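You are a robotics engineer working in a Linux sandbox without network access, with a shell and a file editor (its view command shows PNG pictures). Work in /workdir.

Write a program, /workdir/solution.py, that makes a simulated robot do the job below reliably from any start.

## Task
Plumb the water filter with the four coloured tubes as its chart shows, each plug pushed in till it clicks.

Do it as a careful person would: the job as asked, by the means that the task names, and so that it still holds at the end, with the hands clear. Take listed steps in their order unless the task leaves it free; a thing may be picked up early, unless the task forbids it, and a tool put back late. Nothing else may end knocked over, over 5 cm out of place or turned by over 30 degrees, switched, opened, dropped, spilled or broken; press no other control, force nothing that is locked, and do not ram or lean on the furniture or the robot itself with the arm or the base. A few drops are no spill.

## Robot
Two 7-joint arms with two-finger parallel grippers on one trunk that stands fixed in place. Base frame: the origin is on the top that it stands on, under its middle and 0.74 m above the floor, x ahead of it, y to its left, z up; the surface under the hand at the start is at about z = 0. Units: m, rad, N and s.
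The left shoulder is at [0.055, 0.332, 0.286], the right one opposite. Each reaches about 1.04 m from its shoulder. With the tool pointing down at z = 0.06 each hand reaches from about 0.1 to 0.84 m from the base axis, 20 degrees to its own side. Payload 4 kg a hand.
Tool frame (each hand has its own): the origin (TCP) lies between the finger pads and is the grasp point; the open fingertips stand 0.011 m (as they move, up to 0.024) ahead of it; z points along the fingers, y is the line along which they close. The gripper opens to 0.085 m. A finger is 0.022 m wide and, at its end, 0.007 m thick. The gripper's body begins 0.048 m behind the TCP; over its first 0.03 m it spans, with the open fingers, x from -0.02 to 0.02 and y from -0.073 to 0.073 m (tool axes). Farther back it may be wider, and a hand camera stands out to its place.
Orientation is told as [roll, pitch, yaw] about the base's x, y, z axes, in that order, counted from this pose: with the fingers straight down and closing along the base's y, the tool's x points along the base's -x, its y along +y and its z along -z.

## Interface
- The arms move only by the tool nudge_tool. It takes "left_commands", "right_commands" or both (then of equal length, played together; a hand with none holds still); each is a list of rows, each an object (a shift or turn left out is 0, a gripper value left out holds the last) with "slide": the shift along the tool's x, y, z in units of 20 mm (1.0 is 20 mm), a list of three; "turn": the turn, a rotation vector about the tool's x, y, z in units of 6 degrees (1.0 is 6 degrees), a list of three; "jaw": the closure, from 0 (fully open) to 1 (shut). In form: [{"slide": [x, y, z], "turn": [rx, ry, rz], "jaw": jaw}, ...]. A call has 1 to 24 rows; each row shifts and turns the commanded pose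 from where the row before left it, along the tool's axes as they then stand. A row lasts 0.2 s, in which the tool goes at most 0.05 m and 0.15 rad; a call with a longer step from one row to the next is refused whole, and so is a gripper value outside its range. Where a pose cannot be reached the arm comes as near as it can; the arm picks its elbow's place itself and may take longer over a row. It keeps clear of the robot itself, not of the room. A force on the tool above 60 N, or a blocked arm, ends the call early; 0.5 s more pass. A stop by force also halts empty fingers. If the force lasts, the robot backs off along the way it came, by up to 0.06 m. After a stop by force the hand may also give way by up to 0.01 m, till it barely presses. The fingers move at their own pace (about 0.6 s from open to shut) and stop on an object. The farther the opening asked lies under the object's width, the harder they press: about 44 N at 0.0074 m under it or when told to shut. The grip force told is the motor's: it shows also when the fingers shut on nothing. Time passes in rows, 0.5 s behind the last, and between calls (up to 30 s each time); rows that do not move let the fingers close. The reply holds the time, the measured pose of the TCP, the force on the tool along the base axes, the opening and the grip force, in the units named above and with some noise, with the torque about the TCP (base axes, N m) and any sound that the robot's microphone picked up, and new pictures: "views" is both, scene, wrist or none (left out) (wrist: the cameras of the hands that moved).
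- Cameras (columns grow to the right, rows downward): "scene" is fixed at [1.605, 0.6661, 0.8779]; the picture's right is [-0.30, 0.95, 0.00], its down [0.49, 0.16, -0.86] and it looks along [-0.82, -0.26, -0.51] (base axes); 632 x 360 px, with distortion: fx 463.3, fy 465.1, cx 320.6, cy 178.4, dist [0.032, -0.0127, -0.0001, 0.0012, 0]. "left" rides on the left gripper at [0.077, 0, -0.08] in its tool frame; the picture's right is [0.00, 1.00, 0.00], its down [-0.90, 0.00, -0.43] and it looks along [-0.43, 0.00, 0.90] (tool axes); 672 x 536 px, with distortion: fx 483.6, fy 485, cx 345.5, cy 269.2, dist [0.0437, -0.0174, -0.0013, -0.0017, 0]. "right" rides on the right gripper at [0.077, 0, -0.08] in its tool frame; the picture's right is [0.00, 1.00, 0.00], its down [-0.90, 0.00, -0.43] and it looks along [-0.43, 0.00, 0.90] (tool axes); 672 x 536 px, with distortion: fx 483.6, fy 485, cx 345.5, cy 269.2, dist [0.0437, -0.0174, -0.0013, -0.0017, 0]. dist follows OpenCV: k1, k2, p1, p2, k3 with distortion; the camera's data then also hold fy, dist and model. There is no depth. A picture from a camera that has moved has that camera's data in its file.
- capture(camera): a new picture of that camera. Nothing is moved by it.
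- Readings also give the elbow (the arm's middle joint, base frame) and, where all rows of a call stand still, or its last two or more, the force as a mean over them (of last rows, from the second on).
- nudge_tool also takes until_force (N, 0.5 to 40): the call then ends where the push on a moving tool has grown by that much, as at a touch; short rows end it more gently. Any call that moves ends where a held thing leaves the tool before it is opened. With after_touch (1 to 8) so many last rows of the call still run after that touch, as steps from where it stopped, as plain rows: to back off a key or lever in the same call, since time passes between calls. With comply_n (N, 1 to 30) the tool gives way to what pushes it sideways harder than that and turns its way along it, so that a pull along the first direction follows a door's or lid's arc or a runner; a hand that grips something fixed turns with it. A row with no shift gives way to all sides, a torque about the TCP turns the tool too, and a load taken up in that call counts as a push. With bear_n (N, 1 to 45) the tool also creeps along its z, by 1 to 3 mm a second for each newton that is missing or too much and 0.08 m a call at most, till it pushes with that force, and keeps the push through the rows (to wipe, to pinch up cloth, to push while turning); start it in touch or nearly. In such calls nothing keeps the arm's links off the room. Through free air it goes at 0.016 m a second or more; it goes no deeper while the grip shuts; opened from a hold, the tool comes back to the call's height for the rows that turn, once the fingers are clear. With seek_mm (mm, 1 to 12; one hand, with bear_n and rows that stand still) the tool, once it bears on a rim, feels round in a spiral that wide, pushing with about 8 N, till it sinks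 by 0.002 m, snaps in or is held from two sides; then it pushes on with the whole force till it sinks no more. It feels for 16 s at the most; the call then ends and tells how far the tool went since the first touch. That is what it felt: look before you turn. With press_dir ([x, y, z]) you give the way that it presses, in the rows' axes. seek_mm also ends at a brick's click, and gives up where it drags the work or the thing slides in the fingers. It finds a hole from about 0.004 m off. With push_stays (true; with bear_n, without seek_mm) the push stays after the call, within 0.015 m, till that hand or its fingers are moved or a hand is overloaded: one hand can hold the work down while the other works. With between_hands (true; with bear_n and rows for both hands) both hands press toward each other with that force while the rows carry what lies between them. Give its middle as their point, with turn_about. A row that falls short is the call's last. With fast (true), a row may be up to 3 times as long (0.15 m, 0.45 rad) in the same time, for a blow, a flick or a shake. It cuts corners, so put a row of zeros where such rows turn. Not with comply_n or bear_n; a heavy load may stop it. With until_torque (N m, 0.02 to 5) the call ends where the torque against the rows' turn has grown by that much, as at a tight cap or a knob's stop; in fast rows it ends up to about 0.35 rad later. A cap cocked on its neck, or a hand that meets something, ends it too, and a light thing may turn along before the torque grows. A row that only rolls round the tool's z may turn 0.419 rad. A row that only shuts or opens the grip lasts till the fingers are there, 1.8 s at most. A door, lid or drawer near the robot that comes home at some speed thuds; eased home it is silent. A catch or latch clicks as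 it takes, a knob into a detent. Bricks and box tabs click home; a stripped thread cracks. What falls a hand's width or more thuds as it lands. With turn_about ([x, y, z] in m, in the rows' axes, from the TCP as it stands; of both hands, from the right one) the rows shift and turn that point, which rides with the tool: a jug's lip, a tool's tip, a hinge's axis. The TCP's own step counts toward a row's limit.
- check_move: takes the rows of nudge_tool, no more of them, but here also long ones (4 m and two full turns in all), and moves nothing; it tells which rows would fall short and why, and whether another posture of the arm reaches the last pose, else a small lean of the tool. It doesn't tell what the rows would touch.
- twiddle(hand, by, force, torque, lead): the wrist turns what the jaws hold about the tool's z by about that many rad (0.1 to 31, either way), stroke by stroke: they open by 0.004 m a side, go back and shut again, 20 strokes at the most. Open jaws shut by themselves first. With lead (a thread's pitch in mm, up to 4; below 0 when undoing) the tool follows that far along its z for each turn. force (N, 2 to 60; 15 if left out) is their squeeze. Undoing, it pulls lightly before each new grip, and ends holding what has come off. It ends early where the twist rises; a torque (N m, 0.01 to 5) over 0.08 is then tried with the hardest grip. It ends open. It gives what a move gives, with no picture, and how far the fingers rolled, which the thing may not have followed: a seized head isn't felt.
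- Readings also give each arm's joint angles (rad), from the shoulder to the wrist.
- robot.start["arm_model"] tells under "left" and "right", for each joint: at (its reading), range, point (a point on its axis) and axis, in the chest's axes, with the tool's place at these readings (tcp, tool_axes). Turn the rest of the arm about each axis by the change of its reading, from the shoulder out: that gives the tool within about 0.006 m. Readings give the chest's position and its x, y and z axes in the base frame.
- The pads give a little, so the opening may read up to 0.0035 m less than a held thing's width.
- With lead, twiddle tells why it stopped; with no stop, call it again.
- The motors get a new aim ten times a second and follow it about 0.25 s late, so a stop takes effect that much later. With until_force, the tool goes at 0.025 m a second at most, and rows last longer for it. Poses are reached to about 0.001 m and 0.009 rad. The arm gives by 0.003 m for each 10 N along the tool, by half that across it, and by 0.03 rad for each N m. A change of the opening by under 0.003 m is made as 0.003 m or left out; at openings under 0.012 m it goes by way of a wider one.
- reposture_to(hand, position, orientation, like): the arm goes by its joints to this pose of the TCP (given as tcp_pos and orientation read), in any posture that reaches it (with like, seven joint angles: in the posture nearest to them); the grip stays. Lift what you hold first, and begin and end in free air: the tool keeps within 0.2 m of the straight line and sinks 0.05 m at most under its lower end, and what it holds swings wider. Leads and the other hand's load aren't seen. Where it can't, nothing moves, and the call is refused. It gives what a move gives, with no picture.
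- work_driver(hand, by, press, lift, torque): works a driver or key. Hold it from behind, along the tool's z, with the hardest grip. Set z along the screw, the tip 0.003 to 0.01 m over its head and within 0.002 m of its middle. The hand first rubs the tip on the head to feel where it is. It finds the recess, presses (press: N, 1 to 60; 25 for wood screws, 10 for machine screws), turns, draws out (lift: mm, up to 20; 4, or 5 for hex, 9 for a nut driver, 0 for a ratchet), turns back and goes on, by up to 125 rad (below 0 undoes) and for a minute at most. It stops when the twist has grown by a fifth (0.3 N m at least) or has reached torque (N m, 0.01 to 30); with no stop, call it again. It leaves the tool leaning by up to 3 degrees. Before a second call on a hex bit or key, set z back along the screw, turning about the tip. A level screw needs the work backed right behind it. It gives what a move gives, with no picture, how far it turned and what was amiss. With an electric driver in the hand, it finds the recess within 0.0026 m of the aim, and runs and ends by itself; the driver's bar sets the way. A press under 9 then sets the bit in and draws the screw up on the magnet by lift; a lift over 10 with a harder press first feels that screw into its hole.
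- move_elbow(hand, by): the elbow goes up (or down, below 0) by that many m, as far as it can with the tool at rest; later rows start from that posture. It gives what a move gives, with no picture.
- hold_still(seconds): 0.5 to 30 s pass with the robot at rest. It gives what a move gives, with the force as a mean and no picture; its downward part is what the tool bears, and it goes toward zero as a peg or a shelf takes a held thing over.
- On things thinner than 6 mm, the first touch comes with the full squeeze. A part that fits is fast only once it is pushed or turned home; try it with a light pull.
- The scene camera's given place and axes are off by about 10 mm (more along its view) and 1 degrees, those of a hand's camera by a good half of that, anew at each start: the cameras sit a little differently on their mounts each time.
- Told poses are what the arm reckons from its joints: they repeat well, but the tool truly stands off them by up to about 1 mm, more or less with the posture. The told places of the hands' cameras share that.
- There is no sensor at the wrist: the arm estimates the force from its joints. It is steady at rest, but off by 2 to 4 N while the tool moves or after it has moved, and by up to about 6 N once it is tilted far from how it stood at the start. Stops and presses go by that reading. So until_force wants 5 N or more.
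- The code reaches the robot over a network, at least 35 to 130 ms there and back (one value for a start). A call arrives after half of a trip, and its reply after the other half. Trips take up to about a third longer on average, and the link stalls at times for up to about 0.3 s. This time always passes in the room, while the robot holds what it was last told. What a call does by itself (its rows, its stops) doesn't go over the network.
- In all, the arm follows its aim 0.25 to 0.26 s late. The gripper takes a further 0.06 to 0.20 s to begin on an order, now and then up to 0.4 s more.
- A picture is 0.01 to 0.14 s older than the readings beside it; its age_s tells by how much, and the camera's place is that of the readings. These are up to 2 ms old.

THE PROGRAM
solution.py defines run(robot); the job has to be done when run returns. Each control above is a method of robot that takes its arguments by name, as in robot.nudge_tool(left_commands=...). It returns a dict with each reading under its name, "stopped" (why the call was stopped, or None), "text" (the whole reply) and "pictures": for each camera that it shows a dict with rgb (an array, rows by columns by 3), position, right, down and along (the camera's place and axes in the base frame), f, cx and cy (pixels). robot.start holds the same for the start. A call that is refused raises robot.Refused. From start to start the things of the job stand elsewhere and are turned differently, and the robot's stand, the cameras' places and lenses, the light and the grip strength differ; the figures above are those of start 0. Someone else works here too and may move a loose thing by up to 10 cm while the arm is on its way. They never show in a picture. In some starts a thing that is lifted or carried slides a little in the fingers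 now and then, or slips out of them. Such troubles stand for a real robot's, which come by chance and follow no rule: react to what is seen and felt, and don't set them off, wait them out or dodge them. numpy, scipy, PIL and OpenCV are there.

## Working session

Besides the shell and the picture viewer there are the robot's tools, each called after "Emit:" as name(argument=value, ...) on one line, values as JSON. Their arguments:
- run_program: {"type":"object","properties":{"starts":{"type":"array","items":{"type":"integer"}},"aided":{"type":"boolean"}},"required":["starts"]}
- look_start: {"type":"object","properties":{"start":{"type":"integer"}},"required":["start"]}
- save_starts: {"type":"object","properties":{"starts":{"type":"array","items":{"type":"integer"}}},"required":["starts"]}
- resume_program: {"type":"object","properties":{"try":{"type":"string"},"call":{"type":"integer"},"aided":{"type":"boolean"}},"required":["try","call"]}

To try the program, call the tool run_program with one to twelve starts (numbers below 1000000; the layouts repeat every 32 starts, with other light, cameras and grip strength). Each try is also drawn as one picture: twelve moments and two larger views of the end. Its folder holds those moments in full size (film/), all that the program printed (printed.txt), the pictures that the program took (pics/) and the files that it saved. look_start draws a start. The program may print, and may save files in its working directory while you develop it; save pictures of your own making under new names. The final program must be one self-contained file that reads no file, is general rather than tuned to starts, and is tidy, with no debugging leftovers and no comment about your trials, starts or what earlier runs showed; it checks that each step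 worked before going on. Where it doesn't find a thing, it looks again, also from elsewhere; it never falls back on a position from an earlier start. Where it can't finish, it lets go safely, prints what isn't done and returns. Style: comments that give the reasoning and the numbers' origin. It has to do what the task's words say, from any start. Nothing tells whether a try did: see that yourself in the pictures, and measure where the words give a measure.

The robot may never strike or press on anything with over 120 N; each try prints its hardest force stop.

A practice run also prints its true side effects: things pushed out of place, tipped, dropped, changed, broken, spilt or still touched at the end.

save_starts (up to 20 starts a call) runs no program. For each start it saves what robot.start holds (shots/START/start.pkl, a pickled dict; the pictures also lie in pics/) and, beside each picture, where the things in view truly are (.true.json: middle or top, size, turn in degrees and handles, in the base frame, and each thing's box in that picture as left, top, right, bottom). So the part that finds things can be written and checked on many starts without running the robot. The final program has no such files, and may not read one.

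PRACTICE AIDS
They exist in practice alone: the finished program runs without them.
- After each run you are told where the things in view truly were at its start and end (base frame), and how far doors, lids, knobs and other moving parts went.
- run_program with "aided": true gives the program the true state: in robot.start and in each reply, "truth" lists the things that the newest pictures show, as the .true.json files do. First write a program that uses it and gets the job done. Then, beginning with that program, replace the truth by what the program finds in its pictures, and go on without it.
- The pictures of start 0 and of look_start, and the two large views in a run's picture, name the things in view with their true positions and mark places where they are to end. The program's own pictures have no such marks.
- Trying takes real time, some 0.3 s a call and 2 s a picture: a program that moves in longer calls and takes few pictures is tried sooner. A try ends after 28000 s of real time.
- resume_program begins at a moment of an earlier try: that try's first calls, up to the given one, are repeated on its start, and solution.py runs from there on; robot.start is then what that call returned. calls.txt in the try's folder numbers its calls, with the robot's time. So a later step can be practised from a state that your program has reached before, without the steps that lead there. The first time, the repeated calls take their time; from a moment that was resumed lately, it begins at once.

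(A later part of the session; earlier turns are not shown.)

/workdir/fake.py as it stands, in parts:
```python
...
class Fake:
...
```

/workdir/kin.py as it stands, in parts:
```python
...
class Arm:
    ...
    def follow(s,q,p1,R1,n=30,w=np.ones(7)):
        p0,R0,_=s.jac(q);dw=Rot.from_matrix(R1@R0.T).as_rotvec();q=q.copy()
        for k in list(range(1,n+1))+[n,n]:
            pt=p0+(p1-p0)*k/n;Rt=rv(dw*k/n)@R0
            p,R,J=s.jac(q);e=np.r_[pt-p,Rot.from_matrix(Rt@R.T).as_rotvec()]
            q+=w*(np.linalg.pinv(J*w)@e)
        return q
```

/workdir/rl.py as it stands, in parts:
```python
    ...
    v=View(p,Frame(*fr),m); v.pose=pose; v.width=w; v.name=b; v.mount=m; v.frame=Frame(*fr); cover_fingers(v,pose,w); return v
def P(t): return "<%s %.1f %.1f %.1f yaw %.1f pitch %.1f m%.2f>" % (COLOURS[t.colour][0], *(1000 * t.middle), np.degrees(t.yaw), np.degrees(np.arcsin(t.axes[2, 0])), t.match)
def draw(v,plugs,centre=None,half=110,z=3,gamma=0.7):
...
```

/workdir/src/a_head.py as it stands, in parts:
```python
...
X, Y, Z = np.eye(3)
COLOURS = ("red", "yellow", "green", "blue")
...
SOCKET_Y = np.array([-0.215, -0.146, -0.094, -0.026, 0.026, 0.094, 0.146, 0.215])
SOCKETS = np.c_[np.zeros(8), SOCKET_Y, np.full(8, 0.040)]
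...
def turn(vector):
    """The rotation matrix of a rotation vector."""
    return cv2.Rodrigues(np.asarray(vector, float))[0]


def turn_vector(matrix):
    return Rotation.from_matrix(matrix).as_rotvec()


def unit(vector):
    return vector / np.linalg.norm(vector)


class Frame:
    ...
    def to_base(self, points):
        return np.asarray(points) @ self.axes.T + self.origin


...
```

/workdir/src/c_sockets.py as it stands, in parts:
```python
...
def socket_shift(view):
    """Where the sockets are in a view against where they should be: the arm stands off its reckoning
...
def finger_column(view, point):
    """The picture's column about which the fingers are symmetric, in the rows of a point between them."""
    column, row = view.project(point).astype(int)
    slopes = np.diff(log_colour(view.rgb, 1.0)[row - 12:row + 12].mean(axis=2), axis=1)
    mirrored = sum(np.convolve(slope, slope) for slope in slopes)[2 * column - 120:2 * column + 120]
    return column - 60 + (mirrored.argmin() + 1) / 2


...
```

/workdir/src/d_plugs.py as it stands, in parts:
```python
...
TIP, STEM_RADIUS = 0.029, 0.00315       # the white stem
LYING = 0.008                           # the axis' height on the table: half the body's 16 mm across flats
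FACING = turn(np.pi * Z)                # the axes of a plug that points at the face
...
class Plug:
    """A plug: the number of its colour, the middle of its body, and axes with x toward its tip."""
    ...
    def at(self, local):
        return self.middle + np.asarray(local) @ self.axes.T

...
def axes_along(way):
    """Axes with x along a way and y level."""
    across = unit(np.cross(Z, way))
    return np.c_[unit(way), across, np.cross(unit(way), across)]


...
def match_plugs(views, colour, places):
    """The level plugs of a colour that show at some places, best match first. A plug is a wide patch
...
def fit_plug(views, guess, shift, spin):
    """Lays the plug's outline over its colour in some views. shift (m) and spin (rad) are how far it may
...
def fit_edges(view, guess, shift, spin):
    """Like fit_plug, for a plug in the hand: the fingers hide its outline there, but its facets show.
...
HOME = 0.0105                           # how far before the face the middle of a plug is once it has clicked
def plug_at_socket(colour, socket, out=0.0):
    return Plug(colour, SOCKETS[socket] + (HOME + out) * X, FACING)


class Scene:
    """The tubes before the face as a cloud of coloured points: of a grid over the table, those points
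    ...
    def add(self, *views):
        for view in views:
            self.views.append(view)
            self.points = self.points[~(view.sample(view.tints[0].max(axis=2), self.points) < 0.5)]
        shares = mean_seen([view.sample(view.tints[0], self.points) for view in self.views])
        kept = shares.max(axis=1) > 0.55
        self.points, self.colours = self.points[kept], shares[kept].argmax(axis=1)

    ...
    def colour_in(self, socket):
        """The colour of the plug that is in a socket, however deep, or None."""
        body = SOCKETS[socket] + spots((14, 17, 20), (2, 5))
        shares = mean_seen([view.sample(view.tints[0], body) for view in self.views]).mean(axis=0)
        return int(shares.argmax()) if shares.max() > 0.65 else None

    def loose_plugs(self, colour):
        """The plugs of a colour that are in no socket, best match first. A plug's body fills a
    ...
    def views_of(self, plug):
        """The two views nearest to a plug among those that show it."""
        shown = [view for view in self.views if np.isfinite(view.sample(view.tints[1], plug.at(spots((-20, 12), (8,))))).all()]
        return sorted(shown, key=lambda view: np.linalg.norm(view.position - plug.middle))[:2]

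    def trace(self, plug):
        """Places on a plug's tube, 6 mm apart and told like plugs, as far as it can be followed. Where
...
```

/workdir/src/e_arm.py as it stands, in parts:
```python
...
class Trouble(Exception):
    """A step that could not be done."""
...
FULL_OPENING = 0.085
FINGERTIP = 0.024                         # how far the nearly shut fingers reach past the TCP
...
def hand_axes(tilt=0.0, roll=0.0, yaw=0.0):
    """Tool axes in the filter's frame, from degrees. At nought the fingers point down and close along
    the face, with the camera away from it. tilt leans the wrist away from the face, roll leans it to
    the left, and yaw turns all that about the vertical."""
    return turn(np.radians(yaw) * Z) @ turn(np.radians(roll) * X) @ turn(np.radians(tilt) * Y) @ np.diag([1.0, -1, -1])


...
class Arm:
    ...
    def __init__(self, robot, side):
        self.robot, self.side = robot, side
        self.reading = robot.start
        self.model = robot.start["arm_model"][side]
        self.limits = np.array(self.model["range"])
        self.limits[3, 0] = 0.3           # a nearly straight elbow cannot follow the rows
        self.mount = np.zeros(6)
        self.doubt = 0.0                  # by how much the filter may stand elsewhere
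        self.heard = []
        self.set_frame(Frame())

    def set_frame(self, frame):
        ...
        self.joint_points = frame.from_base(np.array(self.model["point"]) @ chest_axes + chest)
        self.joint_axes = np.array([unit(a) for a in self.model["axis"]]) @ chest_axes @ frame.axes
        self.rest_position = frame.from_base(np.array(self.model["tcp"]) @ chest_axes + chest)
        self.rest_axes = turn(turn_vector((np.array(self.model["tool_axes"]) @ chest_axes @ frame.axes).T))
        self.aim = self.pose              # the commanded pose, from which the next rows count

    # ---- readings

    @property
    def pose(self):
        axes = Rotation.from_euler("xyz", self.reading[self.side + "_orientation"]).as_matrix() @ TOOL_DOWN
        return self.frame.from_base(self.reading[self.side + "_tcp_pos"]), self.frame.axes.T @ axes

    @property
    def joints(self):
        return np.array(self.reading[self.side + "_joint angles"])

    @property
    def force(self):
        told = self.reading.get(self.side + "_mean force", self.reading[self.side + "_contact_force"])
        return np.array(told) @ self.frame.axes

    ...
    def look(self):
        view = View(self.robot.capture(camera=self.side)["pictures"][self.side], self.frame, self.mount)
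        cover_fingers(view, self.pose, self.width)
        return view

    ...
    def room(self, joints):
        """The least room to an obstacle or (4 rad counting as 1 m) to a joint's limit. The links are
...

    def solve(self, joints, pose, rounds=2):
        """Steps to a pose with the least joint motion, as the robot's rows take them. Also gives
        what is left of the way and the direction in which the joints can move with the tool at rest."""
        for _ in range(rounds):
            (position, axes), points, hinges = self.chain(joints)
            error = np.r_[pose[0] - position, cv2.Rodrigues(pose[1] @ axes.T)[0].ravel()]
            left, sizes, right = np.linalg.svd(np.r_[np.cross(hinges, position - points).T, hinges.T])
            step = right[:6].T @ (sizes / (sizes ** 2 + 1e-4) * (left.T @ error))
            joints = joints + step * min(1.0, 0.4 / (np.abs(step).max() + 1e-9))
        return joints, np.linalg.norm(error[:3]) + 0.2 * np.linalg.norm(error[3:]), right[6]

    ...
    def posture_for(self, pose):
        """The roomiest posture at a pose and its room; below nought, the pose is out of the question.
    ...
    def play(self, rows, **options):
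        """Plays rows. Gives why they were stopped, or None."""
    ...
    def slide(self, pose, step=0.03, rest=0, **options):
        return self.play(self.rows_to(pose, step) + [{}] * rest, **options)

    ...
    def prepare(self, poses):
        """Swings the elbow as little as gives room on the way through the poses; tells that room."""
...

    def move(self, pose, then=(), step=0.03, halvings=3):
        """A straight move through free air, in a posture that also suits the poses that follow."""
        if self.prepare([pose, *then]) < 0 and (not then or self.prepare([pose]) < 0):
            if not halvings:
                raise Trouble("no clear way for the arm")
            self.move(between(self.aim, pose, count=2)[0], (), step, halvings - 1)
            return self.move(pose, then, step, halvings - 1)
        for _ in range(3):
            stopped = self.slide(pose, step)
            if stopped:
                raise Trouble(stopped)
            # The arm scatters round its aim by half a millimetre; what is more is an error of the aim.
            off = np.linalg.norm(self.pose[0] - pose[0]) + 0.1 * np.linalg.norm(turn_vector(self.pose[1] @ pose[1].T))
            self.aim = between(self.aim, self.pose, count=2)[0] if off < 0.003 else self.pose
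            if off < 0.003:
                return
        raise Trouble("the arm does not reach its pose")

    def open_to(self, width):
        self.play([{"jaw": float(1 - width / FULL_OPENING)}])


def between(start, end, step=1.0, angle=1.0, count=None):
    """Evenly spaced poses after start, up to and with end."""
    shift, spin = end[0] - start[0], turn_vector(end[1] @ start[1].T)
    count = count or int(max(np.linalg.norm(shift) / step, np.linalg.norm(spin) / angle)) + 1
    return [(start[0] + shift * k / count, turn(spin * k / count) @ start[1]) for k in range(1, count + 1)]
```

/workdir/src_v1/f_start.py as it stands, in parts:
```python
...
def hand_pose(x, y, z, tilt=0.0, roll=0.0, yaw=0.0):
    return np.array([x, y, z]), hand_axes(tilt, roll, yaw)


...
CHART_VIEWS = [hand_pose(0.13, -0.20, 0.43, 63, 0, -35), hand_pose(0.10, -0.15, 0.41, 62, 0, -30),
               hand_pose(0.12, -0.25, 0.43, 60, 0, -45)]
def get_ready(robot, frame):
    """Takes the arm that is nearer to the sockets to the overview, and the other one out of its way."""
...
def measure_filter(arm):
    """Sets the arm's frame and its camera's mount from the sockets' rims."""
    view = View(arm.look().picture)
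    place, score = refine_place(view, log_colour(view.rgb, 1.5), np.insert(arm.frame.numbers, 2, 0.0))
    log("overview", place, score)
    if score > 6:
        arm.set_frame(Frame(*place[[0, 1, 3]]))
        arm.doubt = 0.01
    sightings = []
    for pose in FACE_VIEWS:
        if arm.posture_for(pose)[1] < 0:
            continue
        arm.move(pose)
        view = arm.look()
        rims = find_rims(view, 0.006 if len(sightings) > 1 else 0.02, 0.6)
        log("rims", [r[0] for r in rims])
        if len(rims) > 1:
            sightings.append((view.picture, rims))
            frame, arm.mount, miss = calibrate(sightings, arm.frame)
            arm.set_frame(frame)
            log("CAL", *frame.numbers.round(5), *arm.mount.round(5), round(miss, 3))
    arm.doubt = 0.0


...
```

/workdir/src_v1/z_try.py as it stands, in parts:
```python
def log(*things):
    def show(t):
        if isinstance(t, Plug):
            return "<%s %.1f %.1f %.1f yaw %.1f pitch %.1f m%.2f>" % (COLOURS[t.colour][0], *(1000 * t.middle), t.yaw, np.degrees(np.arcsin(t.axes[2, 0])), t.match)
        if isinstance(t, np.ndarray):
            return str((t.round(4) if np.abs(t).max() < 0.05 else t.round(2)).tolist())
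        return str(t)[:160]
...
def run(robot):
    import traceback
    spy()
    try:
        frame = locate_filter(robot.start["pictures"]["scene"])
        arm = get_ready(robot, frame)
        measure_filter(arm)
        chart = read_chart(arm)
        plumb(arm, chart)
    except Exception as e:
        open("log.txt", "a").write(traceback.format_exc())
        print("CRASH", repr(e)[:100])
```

View /workdir/v/a.png

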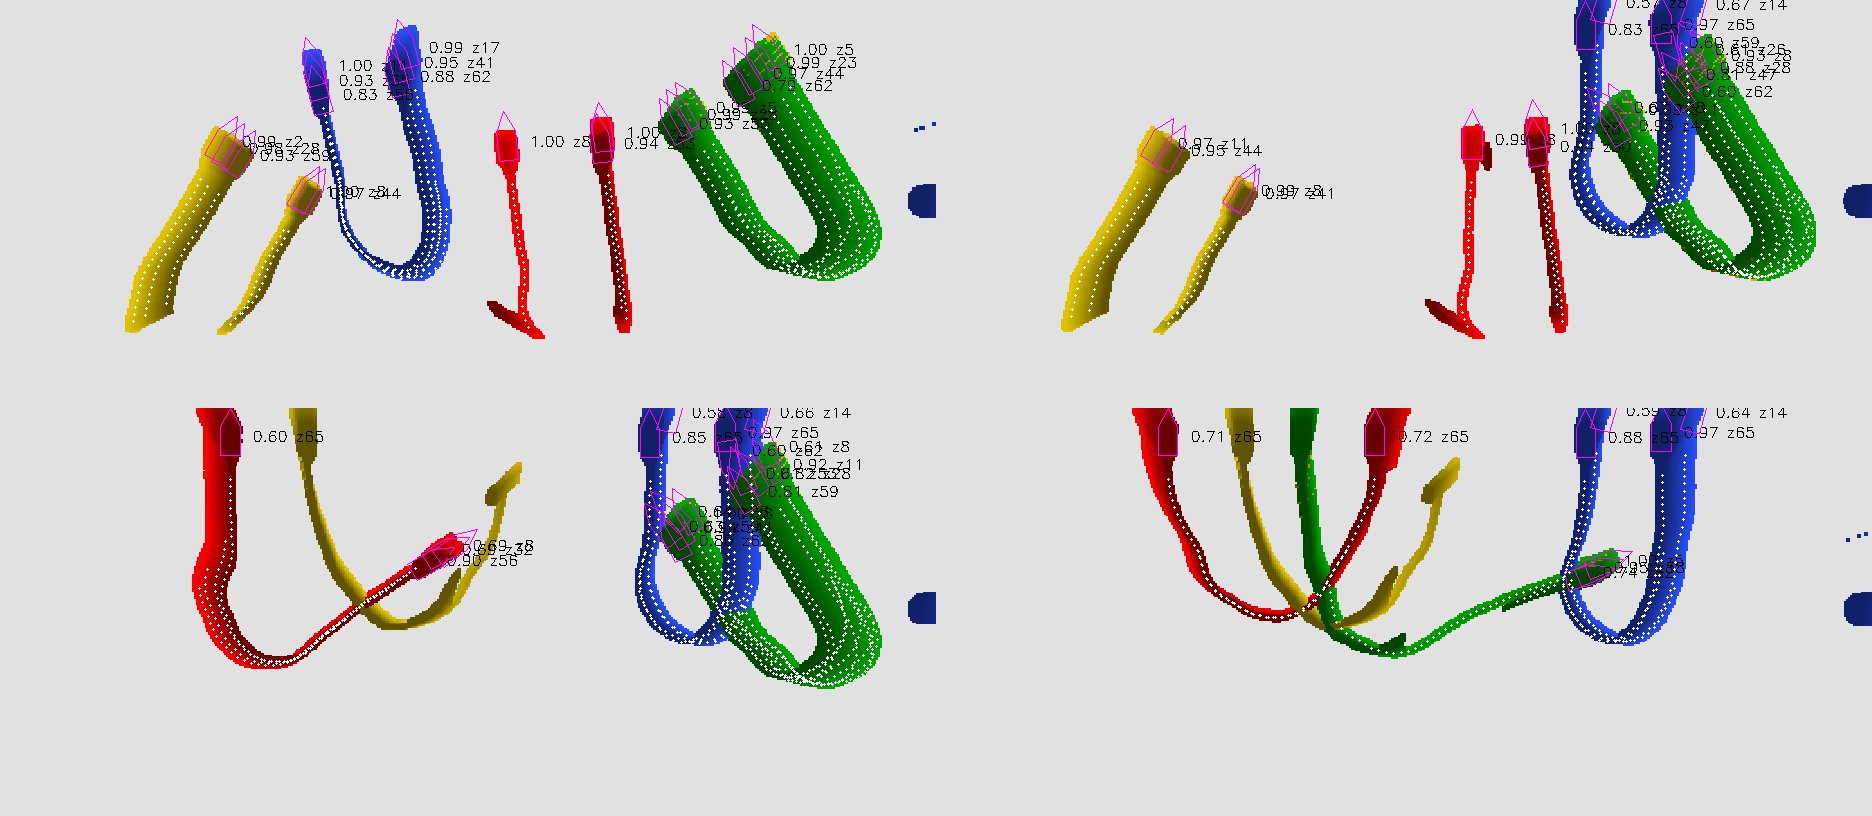

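```bash
cd /workdir && cat > src/g_hand.py <<'E'


# ---------------------------------------------------------------- taking hold

TILT = 20                 # keeps the hand off the canisters and the spout while a level plug goes in
PLUG_OPENING = 0.024      # leaves 4 mm on each side of a plug
TUBE_OPENING = 0.016      # and 5 mm on each side of a tube
TRAVEL = 0.07             # fingertips at this height pass over the plugs that are in
ROLLS = (0, 7, -7, 14, -14, 21, -21)


def raised(pose, height):
    """The pose moved straight up or down till the fingertips are at this height."""
    return pose[0] + (height - pose[0][2] - FINGERTIP * pose[1][2, 2]) * Z, pose[1]


def drawn_back(pose, height=TRAVEL):
    """The pose drawn back along the fingers till their tips are at this height, or else by 4 cm."""
    far = (raised(pose, height)[0][2] - pose[0][2]) / -pose[1][2, 2]
    return pose[0] - max(far, 0.04) * pose[1][:, 2], pose[1]


class Grip:
    """A way to take a plug or a tube from above. The fingertips reach past its axis by sink, or as far
    as keeps their corners 1 mm off the table. They stay behind its middle by back: 2 mm keep them off
    the face when a plug is home. The cost says how much a plainer grip is preferred, as metres of gap."""

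    def __init__(self, thing, opening, tilt=TILT, roll=0.0, aside=0.0, back=0.002, sink=0.006):
        self.thing, self.opening, self.tilt, self.roll = thing, opening, tilt, roll
        level = axes_along(thing.axes[:, 0])
        axes = level @ FACING @ hand_axes(tilt, roll)
        middle = thing.middle - back * level[:, 0] + aside * axes[:, 1]
        lowest = 0.011 * abs(axes[2, 0]) + (opening / 2 + 0.007) * abs(axes[2, 1]) + 0.001
        self.sink = min(sink, middle[2] - lowest) / -axes[2, 2]
        self.pose = middle + (self.sink - FINGERTIP) * axes[:, 2], axes
        self.cost = 0.00005 * abs(roll) + 0.3 * abs(aside) + 0.2 * back - 0.2 * self.sink

    def gap(self, points, own):
        """The least room that the fingers have on their way down, leaving out a few stray points. A finger
        is 7 mm thick at its end and 12 mm a little higher; only the thing's own colour may lie between them."""
        x, y, z = np.abs((points - self.pose[0]) @ self.pose[1] + (0, 0, 1)).T - (np.zeros((3, 1)) + Z[:, None])
        y = y - self.opening / 2
        outer = 0.007 + np.clip(0.4 * (FINGERTIP - z), 0, 0.005)
        gaps = np.max([x - 0.011, y - outer, z - FINGERTIP, np.where(own, -y, -1.0)], axis=0)
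        corners = self.pose[0] + [(a, b, FINGERTIP) for a in (-0.011, 0.011) for b in (-0.02, 0.02)] @ self.pose[1].T
        to_face = corners[:, 0].min() + 0.002
        return min(np.sort(np.r_[gaps, np.ones(6)])[5], to_face)


def plug_grips(plug):
    return [Grip(plug, PLUG_OPENING, TILT, roll, aside, back, sink) for roll in ROLLS
            for aside in (0.0, 0.0015, -0.0015) for back in (0.002, 0.005) for sink in (0.006, 0.002)]


def tube_grips(places):
    """Grips on a tube, from either side; those nearer to its plug steer that better."""
    grips = []
    for number, place in enumerate(places):
        for thing in (place, Plug(place.colour, place.middle, place.axes @ FACING)):
            for tilt, roll in ((0, 0), (15, 0), (-15, 0), (0, 12), (0, -12)):
                grips.append(Grip(thing, TUBE_OPENING, tilt, roll, back=0.0))
                grips[-1].cost += 0.0002 * number + 0.00004 * abs(tilt) + 0.001 * (abs(thing.yaw) > 1.3)
    return grips


def best_grip(arm, scene, grips):
    """The grip within the arm's reach that has the best gap (4 mm is plenty) for its cost, and that gap."""
    rated = []
    for thing, group in itertools.groupby(grips, lambda grip: grip.thing):
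        near = np.linalg.norm(scene.points[:, :2] - thing.middle[:2], axis=1) < 0.06
        points, own = scene.points[near], scene.colours[near] == thing.colour
        rated += [(grip, grip.gap(points, own)) for grip in group]
    best, best_worth, rooms = (None, -1.0), -1.0, {}
    for grip, gap in sorted(rated, key=lambda r: r[0].cost - min(r[1], 0.004)):
        worth = min(gap, 0.004) - grip.cost
        if worth < best_worth or len(rooms) > 60:
            break
        alike = grip.thing, grip.tilt, grip.roll
        if alike not in rooms:
            rooms[alike] = arm.posture_for(grip.pose)[1]
        worth -= 0.3 * max(0.0, 0.015 - rooms[alike])
        if rooms[alike] > 0.003 and worth > best_worth:
            best, best_worth = (grip, gap), worth
    return best


def hover(arm, grip):
    """Goes over a grip with the fingers ready, and gives the view from there."""
    arm.open_to(grip.opening)
    over = drawn_back(grip.pose)
    if np.linalg.norm(over[0][:2] - arm.aim[0][:2]) > 0.04:
        arm.move(raised(over, TRAVEL + 0.04), [grip.pose])
    arm.move(over, [grip.pose])
    return arm.look()


def take(arm, grip, narrowest, widest):
    """Goes down to a grip and shuts the fingers, unless they have landed on something."""
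    arm.move(drawn_back(grip.pose), [grip.pose])
    arm.slide((grip.pose[0] - 0.02 * grip.pose[1][:, 2], grip.pose[1]), 0.008, until_force=10)
    arm.slide(grip.pose, 0.005, until_force=8)
    short = (grip.pose[0] - arm.pose[0]) @ grip.pose[1][:, 2]
    log("down short %.1f" % (1000 * short), arm.force)
    if short > grip.sink + 0.002:
        raise Trouble("the fingers landed on something")
    arm.open_to(0.0)
    log("width", arm.width)
    if not narrowest < arm.width < widest:
        raise Trouble("the fingers missed")
    arm.holding = True


def let_go(arm):
    """Opens the fingers a little and draws them back and up."""
    arm.holding = False
    arm.open_to(TUBE_OPENING if arm.width < 0.01 else max(PLUG_OPENING, min(arm.width + 0.007, FULL_OPENING)))
    arm.move(drawn_back(arm.aim, TRAVEL + 0.01), step=0.015)


def set_down(arm):
    """Lowers what is held till it rests, clear of the face, and lets go of it."""
    if arm.holding:
        arm.slide((arm.aim[0] + max(0.0, 0.08 - arm.aim[0][0]) * X, arm.aim[1]), 0.005, until_force=8)
        arm.slide(raised(arm.aim, 0.009), 0.005, until_force=6)
    let_go(arm)


# ---------------------------------------------------------------- freeing a plug

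def free_place(arm, scene, plug, grip, margin):
    """Where to take a grip on a tube so that its plug lies in the open, within reach and toward the face:
    the hand's pose, and whether the fingers can get there along the table. So near to its plug, the tube is stiff."""
    handle = grip.thing.middle
    riding = cKDTree([plug.at(TIP * X), plug.middle, *(place.middle for place in scene.trace(plug)[:22])])
    stays = (scene.colours != plug.colour) | (riding.query(scene.points * (1, 1, 0.3))[0] > 0.02)
    others = cKDTree(np.vstack([np.unique(scene.points[stays, :2], axis=0), (9.0, 9.0)]))

    def clearance(points):
        return np.minimum(others.query(points[..., :2])[0], points[..., 0] + 0.02).min(axis=-1)

    shifts = np.mgrid[-0.14:0.141:0.01, -0.2:0.201:0.01, 0:1].reshape(3, -1).T
    way_is_free = clearance(handle + shifts[:, None] * np.linspace(0.15, 1, 12)[:, None]) > 0.012
    lands = clearance((handle + shifts)[:, None])
    options = []
    for angle in np.radians(np.arange(-60, 61, 15)):
        body = handle + shifts[:, None] + (plug.at(np.outer((-0.02, 0.0, 0.02), X)) - handle) @ turn(angle * Z).T
        middle = body[:, 1]
        astray = np.linalg.norm(middle[:, :2] - np.clip(middle[:, :2], (0.06, -0.24), (0.19, 0.15)), axis=1)
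        cost = (np.linalg.norm(shifts, axis=1) + 0.04 * abs(angle) + 0.1 * max(0.0, abs(plug.yaw + angle) - 0.9)
                + 4 * astray + 8 * np.maximum(0, margin - clearance(body)) + 8 * np.maximum(0, 0.02 - lands) + 0.04 * ~way_is_free
                + 8 * np.maximum(0, 0.02 - np.linalg.norm(middle - plug.middle, axis=1) - 0.03 * abs(angle)))
        options += [(cost[n], angle, n) for n in np.argsort(cost)[:12]]
    for cost, angle, n in sorted(options):
        spin = turn(angle * Z)
        pose = handle + shifts[n] + spin @ (grip.pose[0] - handle), spin @ grip.pose[1]
        if arm.posture_for(pose)[1] > 0.005:
            log("free place", 1000 * shifts[n], np.degrees(angle), "cost %.3f" % cost, way_is_free[n])
            return pose, way_is_free[n]
    raise Trouble("no free place for the plug")


def free_plug(arm, scene, plug, margin):
    """Brings a plug that the fingers cannot get at into the open, by its tube."""
    grip, gap = best_grip(arm, scene, tube_grips(scene.trace(plug)))
    if grip is None:
        raise Trouble("the tube is out of reach")
    scene.add(hover(arm, grip))
    places = scene.trace(plug)
    grip, gap = best_grip(arm, scene, tube_grips(places))
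    if grip is None or gap < -0.004:
        raise Trouble("no room for the fingers on the tube")
    log("tube grip", grip.thing, grip.tilt, grip.roll, "gap %.1f" % (1000 * gap))
    goal, along_table = free_place(arm, scene, plug, grip, margin)
    take(arm, grip, 0.002, 0.0075)
    for pose in ([(p + 0.003 * Z, axes) for p, axes in (grip.pose, goal)] if along_table else
                 [raised(grip.pose, TRAVEL - 0.01), raised(goal, TRAVEL - 0.01)]):
        arm.move(pose, step=0.01, until_force=9)
    arm.slide((goal[0] + 0.001 * Z, goal[1]), 0.005, until_force=6)
    let_go(arm)


# ---------------------------------------------------------------- plugging in

STAND_OFF = 0.015         # from here the camera sees past the stem to its socket
DEPTH = TIP - HOME        # how deep the stem is in once it has clicked
# How the hand rocks a plug that jams under the push, as (metres lower, degrees of pitch, degrees of yaw).
# The tilted pads push a little above the axis, so it mostly wants its body lower.
ROCKING = [(0.001, 0, 0), (0.004, 1, 0), (0.006, 3, 0), (0.003, 4, 0), (0, 0, 0), (-0.003, -3, 0),
           (0.002, 0, 3), (0.002, 0, -3), (0.005, 3, 0)]


class Held:
    """A plug in the hand, kept in the tool's axes."""

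    def __init__(self, plug, pose):
        self.colour = plug.colour
        self.middle, self.axes = pose[1].T @ (plug.middle - pose[0]), pose[1].T @ plug.axes

    def plug(self, pose):
        return Plug(self.colour, pose[0] + pose[1] @ self.middle, pose[1] @ self.axes)

    def pose_for(self, tip, roll):
        """The hand's pose that points the plug at the face with its tip at a place."""
        axes = hand_axes(TILT, roll)
        axes = Rotation.align_vectors([-X], [axes @ self.axes[:, 0]])[0].as_matrix() @ axes
        return tip - axes @ (self.middle + TIP * self.axes[:, 0]), axes


def take_plug(arm, grip):
    take(arm, grip, 0.0145, 0.0172)
    # The pads centre the plug and turn it till two flats lie against them.
    held = Held(grip.thing, arm.pose)
    along = unit(held.axes[:, 0] * (1, 0, 1))
    held.middle, held.axes = held.middle * (1, 0, 1), np.c_[along, Y, np.cross(along, Y)]
    return held


def socket_roll(arm, held, socket):
    """The least roll of the hand at which the arm has good room at a socket, else the roomiest."""
    rooms = {}
    for roll in (*ROLLS, 30, -30):
        rooms[roll] = arm.posture_for(held.pose_for(SOCKETS[socket] - DEPTH * X, roll))[1]
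        if rooms[roll] > 0.012:
            break
    if max(rooms.values()) < 0.002:
        raise Trouble("the socket is out of reach")
    return max(rooms, key=rooms.get)


def push_home(arm, mouth):
    """Pushes the plug, whose stem is in its socket, till it clicks; tells whether it did. The arm and
    the pads give about 1 mm for each 1.5 N."""
    position, axes = arm.pose[0], arm.aim[1]
    ahead = 0.0
    arm.heard.clear()

    def push(force, lower, pitch, yaw):
        nonlocal ahead
        ahead = min(ahead + np.clip((force - arm.force[0]) / 1500, -0.002, 0.004), 0.042)
        spin = turn(np.radians((0, pitch, yaw)))
        stopped = arm.slide((mouth + spin @ (position - mouth) - ahead * X - lower * Z, spin @ axes), 0.004)
        return stopped or any("snap" in sound for sound in arm.heard)

    ended = False
    while not ended and arm.force[0] < 19 and ahead < 0.04:
        ended = push(24, *ROCKING[0])
    for rock in ROCKING[1:]:
        ended = ended or push(24, *rock)
    log("push", arm.heard, "ahead %.1f" % (1000 * ahead), arm.force)
    arm.slide(arm.pose, 0.005)
    return any("snap" in sound for sound in arm.heard)


def find_hole(arm, held, socket, roll):
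    """Looks at the plug in the hand and at its socket, and moves the stem in till it bears. Gives the
    socket's mouth as the arm reckons it, or None if the stem is not in."""
    view = arm.look()
    seen = fit_edges(view, held.plug(arm.pose), np.array([0.0025, 0.0008, 0.002]), np.array([0.02, 0.08, 0.02]))
    mouth = SOCKETS[socket] + socket_shift(view)
    log("before", held.plug(arm.pose), "seen", seen, "shift", 1000 * (mouth - SOCKETS[socket]))
    held = Held(seen, arm.pose)

    def depth():
        return mouth[0] - held.plug(arm.pose).at(TIP * X)[0]

    arm.slide(held.pose_for(mouth + 0.005 * X, roll), 0.004, until_force=7)
    arm.slide(held.pose_for(mouth - 0.013 * X, roll), 0.003, until_force=7)
    log("touch", "depth %.1f" % (1000 * depth()), 1000 * (held.plug(arm.pose).at(TIP * X) - mouth), arm.force)
    if depth() < 0.004:
        tip = held.middle + TIP * held.axes[:, 0]
        stopped = arm.play([{}, {}], bear_n=10, seek_mm=4, press_dir=(arm.aim[1].T @ -X).tolist(), turn_about=tip.tolist())
        arm.aim = arm.pose
        log("SEEK", "depth %.1f" % (1000 * depth()), 1000 * (held.plug(arm.pose).at(TIP * X) - mouth), stopped)
    return mouth if depth() > 0.004 else None


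def plug_in(arm, grip, socket):
    """Takes a plug to its socket and pushes it in; tells whether it clicked."""
    roll = socket_roll(arm, Held(grip.thing, Grip(grip.thing, PLUG_OPENING).pose), socket)
    held = take_plug(arm, grip)
    before, home = (held.pose_for(SOCKETS[socket] + out * X, roll) for out in (STAND_OFF, -DEPTH))
    # A tube that snags must not be torn from its plug, nor pull another plug out, which takes over 10 N.
    arm.move(drawn_back(arm.aim), step=0.01, until_force=9)
    arm.move(raised((before[0] + 0.015 * X, before[1]), TRAVEL), [before, home], 0.015, until_force=9)
    for _ in range(2):
        arm.move(before, [home], 0.01, until_force=9)
        log("carried", "roll", roll, arm.force, arm.width)
        if arm.width < 0.0145:
            raise Trouble("the plug slipped out of the fingers")
        mouth = find_hole(arm, held, socket, roll)
        if mouth is not None:
            clicked = push_home(arm, mouth)
            let_go(arm)
            return clicked
        arm.slide((arm.aim[0] + 0.008 * X, arm.aim[1]), 0.004)
    raise Trouble("the stem did not find its socket")


def stands_out(view, colour, socket):
    """The plug in a socket as a near view shows it, and how far it stands out from home."""
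    shift = socket_shift(view)
    guess = plug_at_socket(colour, socket, 0.003)
    guess.middle += shift
    plug = fit_plug([view], guess, np.array([0.005, 0.0007, 0.0004]), np.array([0.3, 0.02, 0.02]))
    log("seated", plug, 1000 * shift)
    return plug, plug.middle[0] - shift[0] - HOME


def press_home(arm, colour, socket):
    """Sees to a plug that is in its socket but perhaps not home: one that has not clicked stands out
    by 4 mm or more. Tells whether it is home."""
    plug = plug_at_socket(colour, socket, 0.003)
    roll = socket_roll(arm, Held(plug, Grip(plug, PLUG_OPENING).pose), socket)
    plug, out = stands_out(hover(arm, Grip(plug, PLUG_OPENING, TILT, roll)), colour, socket)
    if plug.match < 0.8:
        raise Trouble("the plug is not in its socket")
    if out < 0.002:
        return True
    take_plug(arm, Grip(plug, PLUG_OPENING, TILT, roll))
    clicked = push_home(arm, plug.at((HOME + out) * X))
    let_go(arm)
    return clicked
E
cat > src/h_job.py <<'E'


# ---------------------------------------------------------------- the job

# Overlapping views of the table; they are staggered, so that a tube's height shows whichever way it runs.
SURVEY = [hand_pose(0.12, -0.21, 0.25, -12), hand_pose(0.17, -0.09, 0.25, -12), hand_pose(0.24, -0.04, 0.25, 0, 8),
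          hand_pose(0.11, 0.02, 0.25, -12, 12), hand_pose(0.16, 0.15, 0.24, -12, 14)]


def survey(arm):
    views = []
    if arm.aim[0][2] < 0.12:
        arm.move((arm.aim[0] + 0.05 * Z + 0.02 * X, arm.aim[1]))
    arm.open_to(FULL_OPENING)
    for pose in SURVEY if arm.aim[0][1] < -0.03 else SURVEY[::-1]:
        arm.move(pose)
        views.append(arm.look())
    return Scene(views)


def find_loose(scene, colour, count):
    """So many loose plugs of a colour at most, from left to right."""
    plugs = []
    for rough in scene.loose_plugs(colour)[:count + 2]:
        views = scene.views_of(rough)
        if views and len(plugs) < count and all(np.linalg.norm(rough.middle - plug.middle) > 0.015 for plug in plugs):
            plug = fit_plug(views, rough, np.array([0.003, 0.003, 0.004]), np.array([0.05, 0.1, 0.15]))
            log("  loose", rough, plug)
            if rough.match + plug.match > 1.6:
                plugs.append(plug)
    return sorted(plugs, key=lambda plug: plug.middle[1])


def look_closer(arm, scene, plug, grip):
    """The plug as it shows from over a grip on it. The scene takes that view in."""
    view = hover(arm, grip)
    places = plug.middle + np.mgrid[-0.008:0.009:0.002, -0.008:0.009:0.002, 0:1].reshape(3, -1).T
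    near = [found for found in match_plugs([view], plug.colour, places) if found.axes[:, 0] @ plug.axes[:, 0] > 0.8]
    if not near:
        raise Trouble("the plug has been moved")
    plug = fit_plug([view, *scene.views_of(plug)], plug, np.array([0.003, 0.003, 0.003]), np.array([0.05, 0.1, 0.1]))
    free = plug
    if plug.middle[2] < LYING + 0.002 and abs(plug.axes[2, 0]) < 0.08:
        # One that lies flat on the table is told best by the near view alone.
        flat = Plug(plug.colour, np.r_[plug.middle[:2], LYING], axes_along(plug.axes[:, 0] * (1, 1, 0)))
        plug = fit_plug([view], flat, np.array([0.002, 0.002, 0.0002]), np.array([0.05, 0.01, 0.1]))
    log("closer", near[0], free, plug)
    if plug.match < 0.75:
        raise Trouble("the plug has been moved")
    scene.add(view)
    return plug


def next_plug(scene, chart, empty, failures):
    """The loose plug to do next, and its socket. A tube that is half done is finished first, as it
    sprawls over the others. Else the tubes go in the order in which their loops cover the fewest loose
    plugs. The end that lies toward its sockets goes first, so that it draws the tube along."""
    sockets = {colour: [s for s in empty if chart[s] == colour] for colour in range(len(COLOURS))}
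    loose = {colour: find_loose(scene, colour, len(ends)) for colour, ends in sockets.items() if ends}
    loose = {colour: plugs for colour, plugs in loose.items() if plugs}
    if not loose:
        raise Trouble("no loose plug shows")

    def covered(colour, later):
        left, right = SOCKET_Y[np.equal(chart, colour)]
        return sum(left - 0.025 < plug.middle[1] < right + 0.025 and plug.middle[0] < 0.2 for plug in loose[later])

    order = min(itertools.permutations(sorted(loose, reverse=True)),
                key=lambda order: sum(covered(*pair) for pair in itertools.combinations(order, 2)))
    colour = min(order, key=lambda c: (failures[c] // 3, len(sockets[c])))
    end = 0 if np.mean([plug.middle[1] for plug in loose[colour]]) > SOCKET_Y[sockets[colour]].mean() else -1
    return loose[colour][end], sockets[colour][end]


def fetch(arm, scene, plug, socket, failures):
    """Plugs in a loose plug, or else brings it to where that can be done. Tells whether it clicked."""
    grip, gap = best_grip(arm, scene, plug_grips(plug))
    log("survey gap %.1f" % (1000 * gap))
    if grip is not None:
        plug = look_closer(arm, scene, plug, grip)
        grip, gap = best_grip(arm, scene, plug_grips(plug))
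    # The cloud is a little fatter than the tubes, so after setbacks a tighter grip is worth a try.
    if grip is not None and gap > -0.0007 * min(failures, 5):
        log("grip roll", grip.roll, "sink %.1f gap %.1f" % (1000 * grip.sink, 1000 * gap))
        return plug_in(arm, grip, socket)
    log("FREE gap %.1f" % (1000 * gap))
    free_plug(arm, scene, plug, 0.032 + 0.004 * min(failures, 3))
    return False


def plumb(arm, chart, home):
    """Looks at the table and does the next thing, till all plugs are in. home is the set of sockets
    whose plugs are known to have clicked and still show there."""
    failures = [0] * len(COLOURS)
    for _ in range(30):
        scene = survey(arm)
        filled = {socket for socket, colour in enumerate(chart) if scene.colour_in(socket) == colour}
        home &= filled
        log("=== t", arm.reading["clock"], "filled", filled, "home", home, failures)
        if len(home) == len(SOCKETS):
            return
        socket = None
        try:
            if filled - home:
                socket = min(filled - home, key=lambda s: failures[chart[s]])
                done = press_home(arm, chart[socket], socket)
            else:
                plug, socket = next_plug(scene, chart, sorted(set(range(len(SOCKETS))) - filled), failures)
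                log("next", plug, socket)
                done = fetch(arm, scene, plug, socket, failures[plug.colour])
        except Trouble as trouble:
            log("TROUBLE", trouble)
            done = False
            if arm.aim[0][2] < 0.15:
                set_down(arm)
        if done:
            home.add(socket)
        if socket is not None:
            failures[chart[socket]] = 0 if done else failures[chart[socket]] + 1
E
python - <<'E'
p='/workdir/src/g_hand.py'; s=open(p).read()
s=s.replace('''        x, y, z = np.abs((points - self.pose[0]) @ self.pose[1] + (0, 0, 1)).T - (np.zeros((3, 1)) + Z[:, None])
        y = y - self.opening / 2
''','''        x, y, z = ((points - self.pose[0]) @ self.pose[1]).T
        x, y = np.abs(x), np.abs(y) - self.opening / 2
''')
open(p,'w').write(s)
p='/workdir/src/e_arm.py'; s=open(p).read()
s=s.replace('''        self.heard = []
''','''        self.heard = []
        self.holding = False
''')
old=s[s.index("    def move(self"):s.index("    def open_to")]
s=s.replace(old,'''    def move(self, pose, then=(), step=0.03, halvings=3, **options):
        """A straight move through free air, in a posture that also suits the poses that follow."""
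        if self.prepare([pose, *then]) < self.floor and (not then or self.prepare([pose]) < self.floor):
            if not halvings:
                raise Trouble("no clear way for the arm")
            self.move(between(self.aim, pose, count=2)[0], (), step, halvings - 1, **options)
            return self.move(pose, then, step, halvings - 1, **options)
        for _ in range(3):
            stopped = self.slide(pose, step, **options)
            if stopped and (self.holding or "left the tool" not in stopped):
                raise Trouble(stopped)
            # The arm scatters round its aim by half a millimetre; what is more is an error of the aim.
            off = np.linalg.norm(self.pose[0] - pose[0]) + 0.1 * np.linalg.norm(turn_vector(self.pose[1] @ pose[1].T))
            self.aim = between(self.aim, self.pose, count=2)[0] if off < 0.003 else self.pose
            if off < 0.003:
                return
        raise Trouble("the arm does not reach its pose")

''')
s=s.replace('''    def solve(self, joints''','''    @property
    def floor(self):
        """The least room that a move must leave: none, or a little less than the arm has if that is under none."""
        return min(0.0, self.room(self.joints) - 0.002)

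    def solve(self, joints''')
open(p,'w').write(s)
p='/workdir/src/f_start.py'; s=open(p).read()
s=s.replace('''            sightings.append((view.picture, rims))
''','''            point = arm.pose[0] + 0.008 * arm.pose[1][:, 2]
            sightings.append((view.picture, rims, arm.frame.to_base(point), finger_column(view, point)))
''')
open(p,'w').write(s)
p='/workdir/src/z_try.py'; s=open(p).read()
s=s.replace("t.middle), t.yaw,","t.middle), np.degrees(t.yaw),").replace("        plumb(arm, chart)\n","        home = set()\n        plumb(arm, chart, home)\n        log('RESULT', sorted(home))\n        print('home', len(home))\n")
open(p,'w').write(s)
E
cat > t_arm2.py <<'E'
from fake import *
def log(*a): pass
import fake; fake.log=log
rng=np.random.default_rng(int(sys.argv[1]))
for n in map(int,sys.argv[2:]):
    r=Fake(n); r.st['text']=''; r.st['stopped']=None; t=time.time()
    arm=get_ready(r,r.frame); arm.doubt=0
    arm.move(CHART_VIEWS[0]); fails=[]; unreach=0
    empty=type('S',(),dict(points=np.zeros((0,3)),colours=np.zeros(0)))
    rooms=[round(arm.posture_for(p)[1],3) for p in SURVEY]
    for k in range(8):
        st='survey'
        try:
            if arm.aim[0][2] < 0.12: arm.move((arm.aim[0] + 0.05 * Z + 0.02 * X, arm.aim[1]))
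            for pose in SURVEY if arm.aim[0][1] < -0.03 else SURVEY[::-1]: arm.move(pose)
            pl=Plug(0,np.array([rng.uniform(.04,.21),rng.uniform(-.27,.25),.008]),turn(rng.uniform(-1.45,1.45)*Z)@FACING)
            g,_=best_grip(arm,empty,plug_grips(pl))
            if g is None: unreach+=1; continue
            st='hover'; over=drawn_back(g.pose); arm.move(raised(over,TRAVEL+.04),[g.pose]); arm.move(over,[g.pose]); 
            st='down'; arm.slide(g.pose); 
            if arm.room(arm.joints)<0: fails.append('room')
            held=Held(pl,g.pose); roll=socket_roll(arm,held,k)
            before, home = (held.pose_for(SOCKETS[k] + out * X, roll) for out in (STAND_OFF, -DEPTH))
            st='lift'; arm.move(drawn_back(arm.aim)); st='carry'; arm.move(raised((before[0] + 0.015 * X, before[1]), TRAVEL), [before, home]); arm.move(before,[home]); arm.slide(home)
            if arm.room(arm.joints)<0: fails.append('room2')
            st='up'; arm.move(drawn_back(arm.aim,TRAVEL+.01))
        except Trouble as e:
            fails.append((st,str(e)[:12],k,(100*pl.middle[:2]).round().tolist(),round(np.degrees(pl.yaw)),arm.joints.round(1).tolist()))
    print(n,arm.side[0],rooms,'unreach',unreach,'rep',r.reposts,'min %.3f'%min(r.log[60:]),'t%.0f'%(time.time()-t),fails,flush=True)
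E
(python t_arm2.py 1 0 1 2 3 4 5 6 7 8 9 10 11 12 13 14 15 > l0.txt 2>&1 & python t_arm2.py 2 16 17 18 19 20 21 22 23 24 25 26 27 28 29 30 31 > l1.txt 2>&1; wait); cat l0.txt l1.txt | sed 's/np.float64//g' | cut -c1-330
```

```text
0 l [(0.038), (0.056), (0.024), (0.05), (-0.003)] unreach 0 rep 16 min 0.003 t2 []
1 l [(0.045), (0.066), (0.036), (0.048), (0.044)] unreach 1 rep 27 min 0.001 t3 [('hover', 'no clear way', 0, [20.0, 11.0], 7, [0.3, 1.3, 1.3, 0.5, -0.8, 1.6, 0.8]), ('hover', 'no clear way', 5, [5.0, 6.0], 59, [0.2, 1.2, 1.4, 0.8, -1.0, 1.9, 0.5]), ('survey', 'no clear way', 7, [14.0, -13.0], 56, [0.0, 1.3, 1.5, 0.6, -1.1, 1.8,
2 l [(0.039), (0.057), (0.065), (0.046), (-0.006)] unreach 0 rep 22 min -0.000 t5 [('hover', 'no clear way', 1, [7.0, 16.0], 30, [0.2, 1.4, 1.7, 0.5, -1.1, 1.8, 0.7]), ('hover', 'no clear way', 6, [16.0, 16.0], -36, [0.3, 1.3, 1.4, 0.7, -1.0, 1.6, 1.7]), ('hover', 'no clear way', 7, [8.0, 6.0], 51, [0.3, 1.3, 1.5, 0.8, -1.0, 1.9
3 l [(0.043), (0.064), (0.032), (0.047), (0.04)] unreach 2 rep 21 min 0.001 t2 []
4 l [(0.039), (0.059), (0.027), (0.049), (0.042)] unreach 1 rep 18 min 0.004 t2 []
5 l [(0.045), (0.066), (0.036), (0.048), (0.043)] unreach 3 rep 14 min 0.013 t2 []
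6 l [(0.04), (0.059), (0.026), (0.049), (-0.006)] unreach 0 rep 20 min 0.002 t3 [('hover', 'no clear way', 7, [15.0, 9.0], 4, [0.3, 1.3, 1.5, 0.7, -1.1, 1.9, 1.2])]
7 l [(0.037), (0.054), (0.02), (0.049), (-0.001)] unreach 1 rep 18 min 0.013 t3 []
8 r [(0.086), (0.134), (0.154), (0.075), (0.121)] unreach 0 rep 31 min 0.013 t4 []
9 l [(0.043), (0.063), (0.031), (0.047), (0.041)] unreach 0 rep 18 min 0.001 t2 [('hover', 'no clear way', 0, [17.0, 1.0], 19, [0.2, 1.2, 0.8, 0.5, -0.5, 1.8, 0.7]), ('carry', 'no clear way', 6, [13.0, -4.0], 76, [0.1, 1.4, 1.5, 0.5, -1.2, 1.9, 0.8]), ('survey', 'no clear way', 7, [13.0, -4.0], 76, [0.1, 1.4, 1.5, 0.5, -1.2, 1.9
10 r [(0.086), (0.134), (0.162), (0.075), (0.121)] unreach 1 rep 45 min 0.004 t4 []
11 l [(0.041), (0.059), (0.024), (0.046), (-0.011)] unreach 0 rep 15 min 0.013 t2 []
12 r [(0.086), (0.134), (0.151), (0.075), (0.121)] unreach 1 rep 37 min 0.013 t5 []
13 l [(0.042), (0.062), (0.028), (0.047), (0.037)] unreach 0 rep 19 min 0.007 t4 [('hover', 'no clear way', 0, [20.0, -3.0], 56, [0.2, 1.2, 1.3, 0.4, -1.1, 1.9, 0.3]), ('hover', 'no clear way', 3, [20.0, 7.0], 14, [0.3, 1.3, 1.4, 0.5, -0.9, 1.7, 0.8])]
14 r [(0.086), (0.134), (0.15), (0.075), (0.121)] unreach 0 rep 21 min 0.013 t3 []
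15 l [(0.04), (0.058), (0.023), (0.047), (-0.008)] unreach 1 rep 15 min 0.013 t2 []
16 r [(0.086), (0.134), (0.143), (0.075), (0.121)] unreach 1 rep 25 min 0.010 t5 [('hover', 'no clear way', 5, [15.0, 23.0], 30, [-1.1, 1.2, -1.1, 0.8, 0.7, 1.6, -1.6])]
17 l [(0.039), (0.058), (0.023), (0.048), (-0.007)] unreach 2 rep 21 min 0.003 t3 [('hover', 'no clear way', 4, [13.0, 4.0], 60, [0.3, 1.2, 1.4, 0.7, -1.0, 1.9, 0.3])]
18 l [(0.04), (0.06), (0.027), (0.049), (0.042)] unreach 2 rep 24 min 0.002 t2 []
19 l [(0.043), (0.062), (0.029), (0.045), (0.034)] unreach 1 rep 20 min 0.005 t3 [('hover', 'no clear way', 0, [17.0, 3.0], 19, [0.1, 1.2, 1.1, 0.3, -0.9, 1.9, 0.8])]
20 l [(0.037), (0.053), (0.022), (0.05), (-0.003)] unreach 2 rep 17 min 0.021 t1 []
21 r [(0.086), (0.134), (0.149), (0.075), (0.121)] unreach 0 rep 26 min 0.006 t5 []
22 r [(0.086), (0.134), (0.156), (0.075), (0.121)] unreach 0 rep 20 min 0.001 t4 []
23 l [(0.04), (0.058), (0.022), (0.046), (-0.009)] unreach 0 rep 16 min 0.000 t2 []
24 l [(0.041), (0.059), (0.023), (0.046), (-0.011)] unreach 0 rep 21 min 0.009 t3 []
25 r [(0.086), (0.134), (0.144), (0.075), (0.121)] unreach 3 rep 16 min 0.012 t3 []
26 r [(0.086), (0.134), (0.149), (0.075), (0.121)] unreach 0 rep 15 min 0.011 t4 []
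27 l [(0.041), (0.061), (0.027), (0.047), (-0.012)] unreach 0 rep 17 min 0.013 t2 []
28 l [(0.04), (0.059), (0.025), (0.047), (-0.009)] unreach 0 rep 12 min 0.003 t1 [('carry', 'no clear way', 3, [6.0, 15.0], 31, [0.2, 1.4, 1.5, 0.5, -1.0, 1.8, 0.6]), ('survey', 'no clear way', 4, [6.0, 15.0], 31, [0.1, 1.4, 1.5, 0.3, -1.0, 1.8, 0.5]), ('survey', 'no clear way', 5, [6.0, 15.0], 31, [0.1, 1.4, 1.5, 0.3, -1.0, 1.8
29 r [(0.086), (0.134), (0.153), (0.075), (0.121)] unreach 0 rep 23 min 0.013 t6 [('hover', 'no clear way', 1, [14.0, 21.0], 70, [-1.0, 1.4, -1.9, 0.5, 1.5, 1.9, -0.8]), ('hover', 'no clear way', 6, [18.0, 21.0], 53, [-1.2, 1.2, -1.3, 0.8, 0.9, 1.6, -1.1])]
30 l [(0.044), (0.063), (0.027), (0.043), (-0.023)] unreach 1 rep 22 min 0.006 t3 [('hover', 'no clear way', 5, [19.0, -6.0], 47, [0.3, 1.2, 1.2, 0.7, -1.0, 1.9, 0.4])]
31 l [(0.04), (0.059), (0.025), (0.048), (-0.008)] unreach 1 rep 13 min 0.013 t2 [('hover', 'no clear way', 5, [15.0, 7.0], 30, [0.3, 1.3, 1.4, 0.7, -1.0, 1.9, 0.7])]
```

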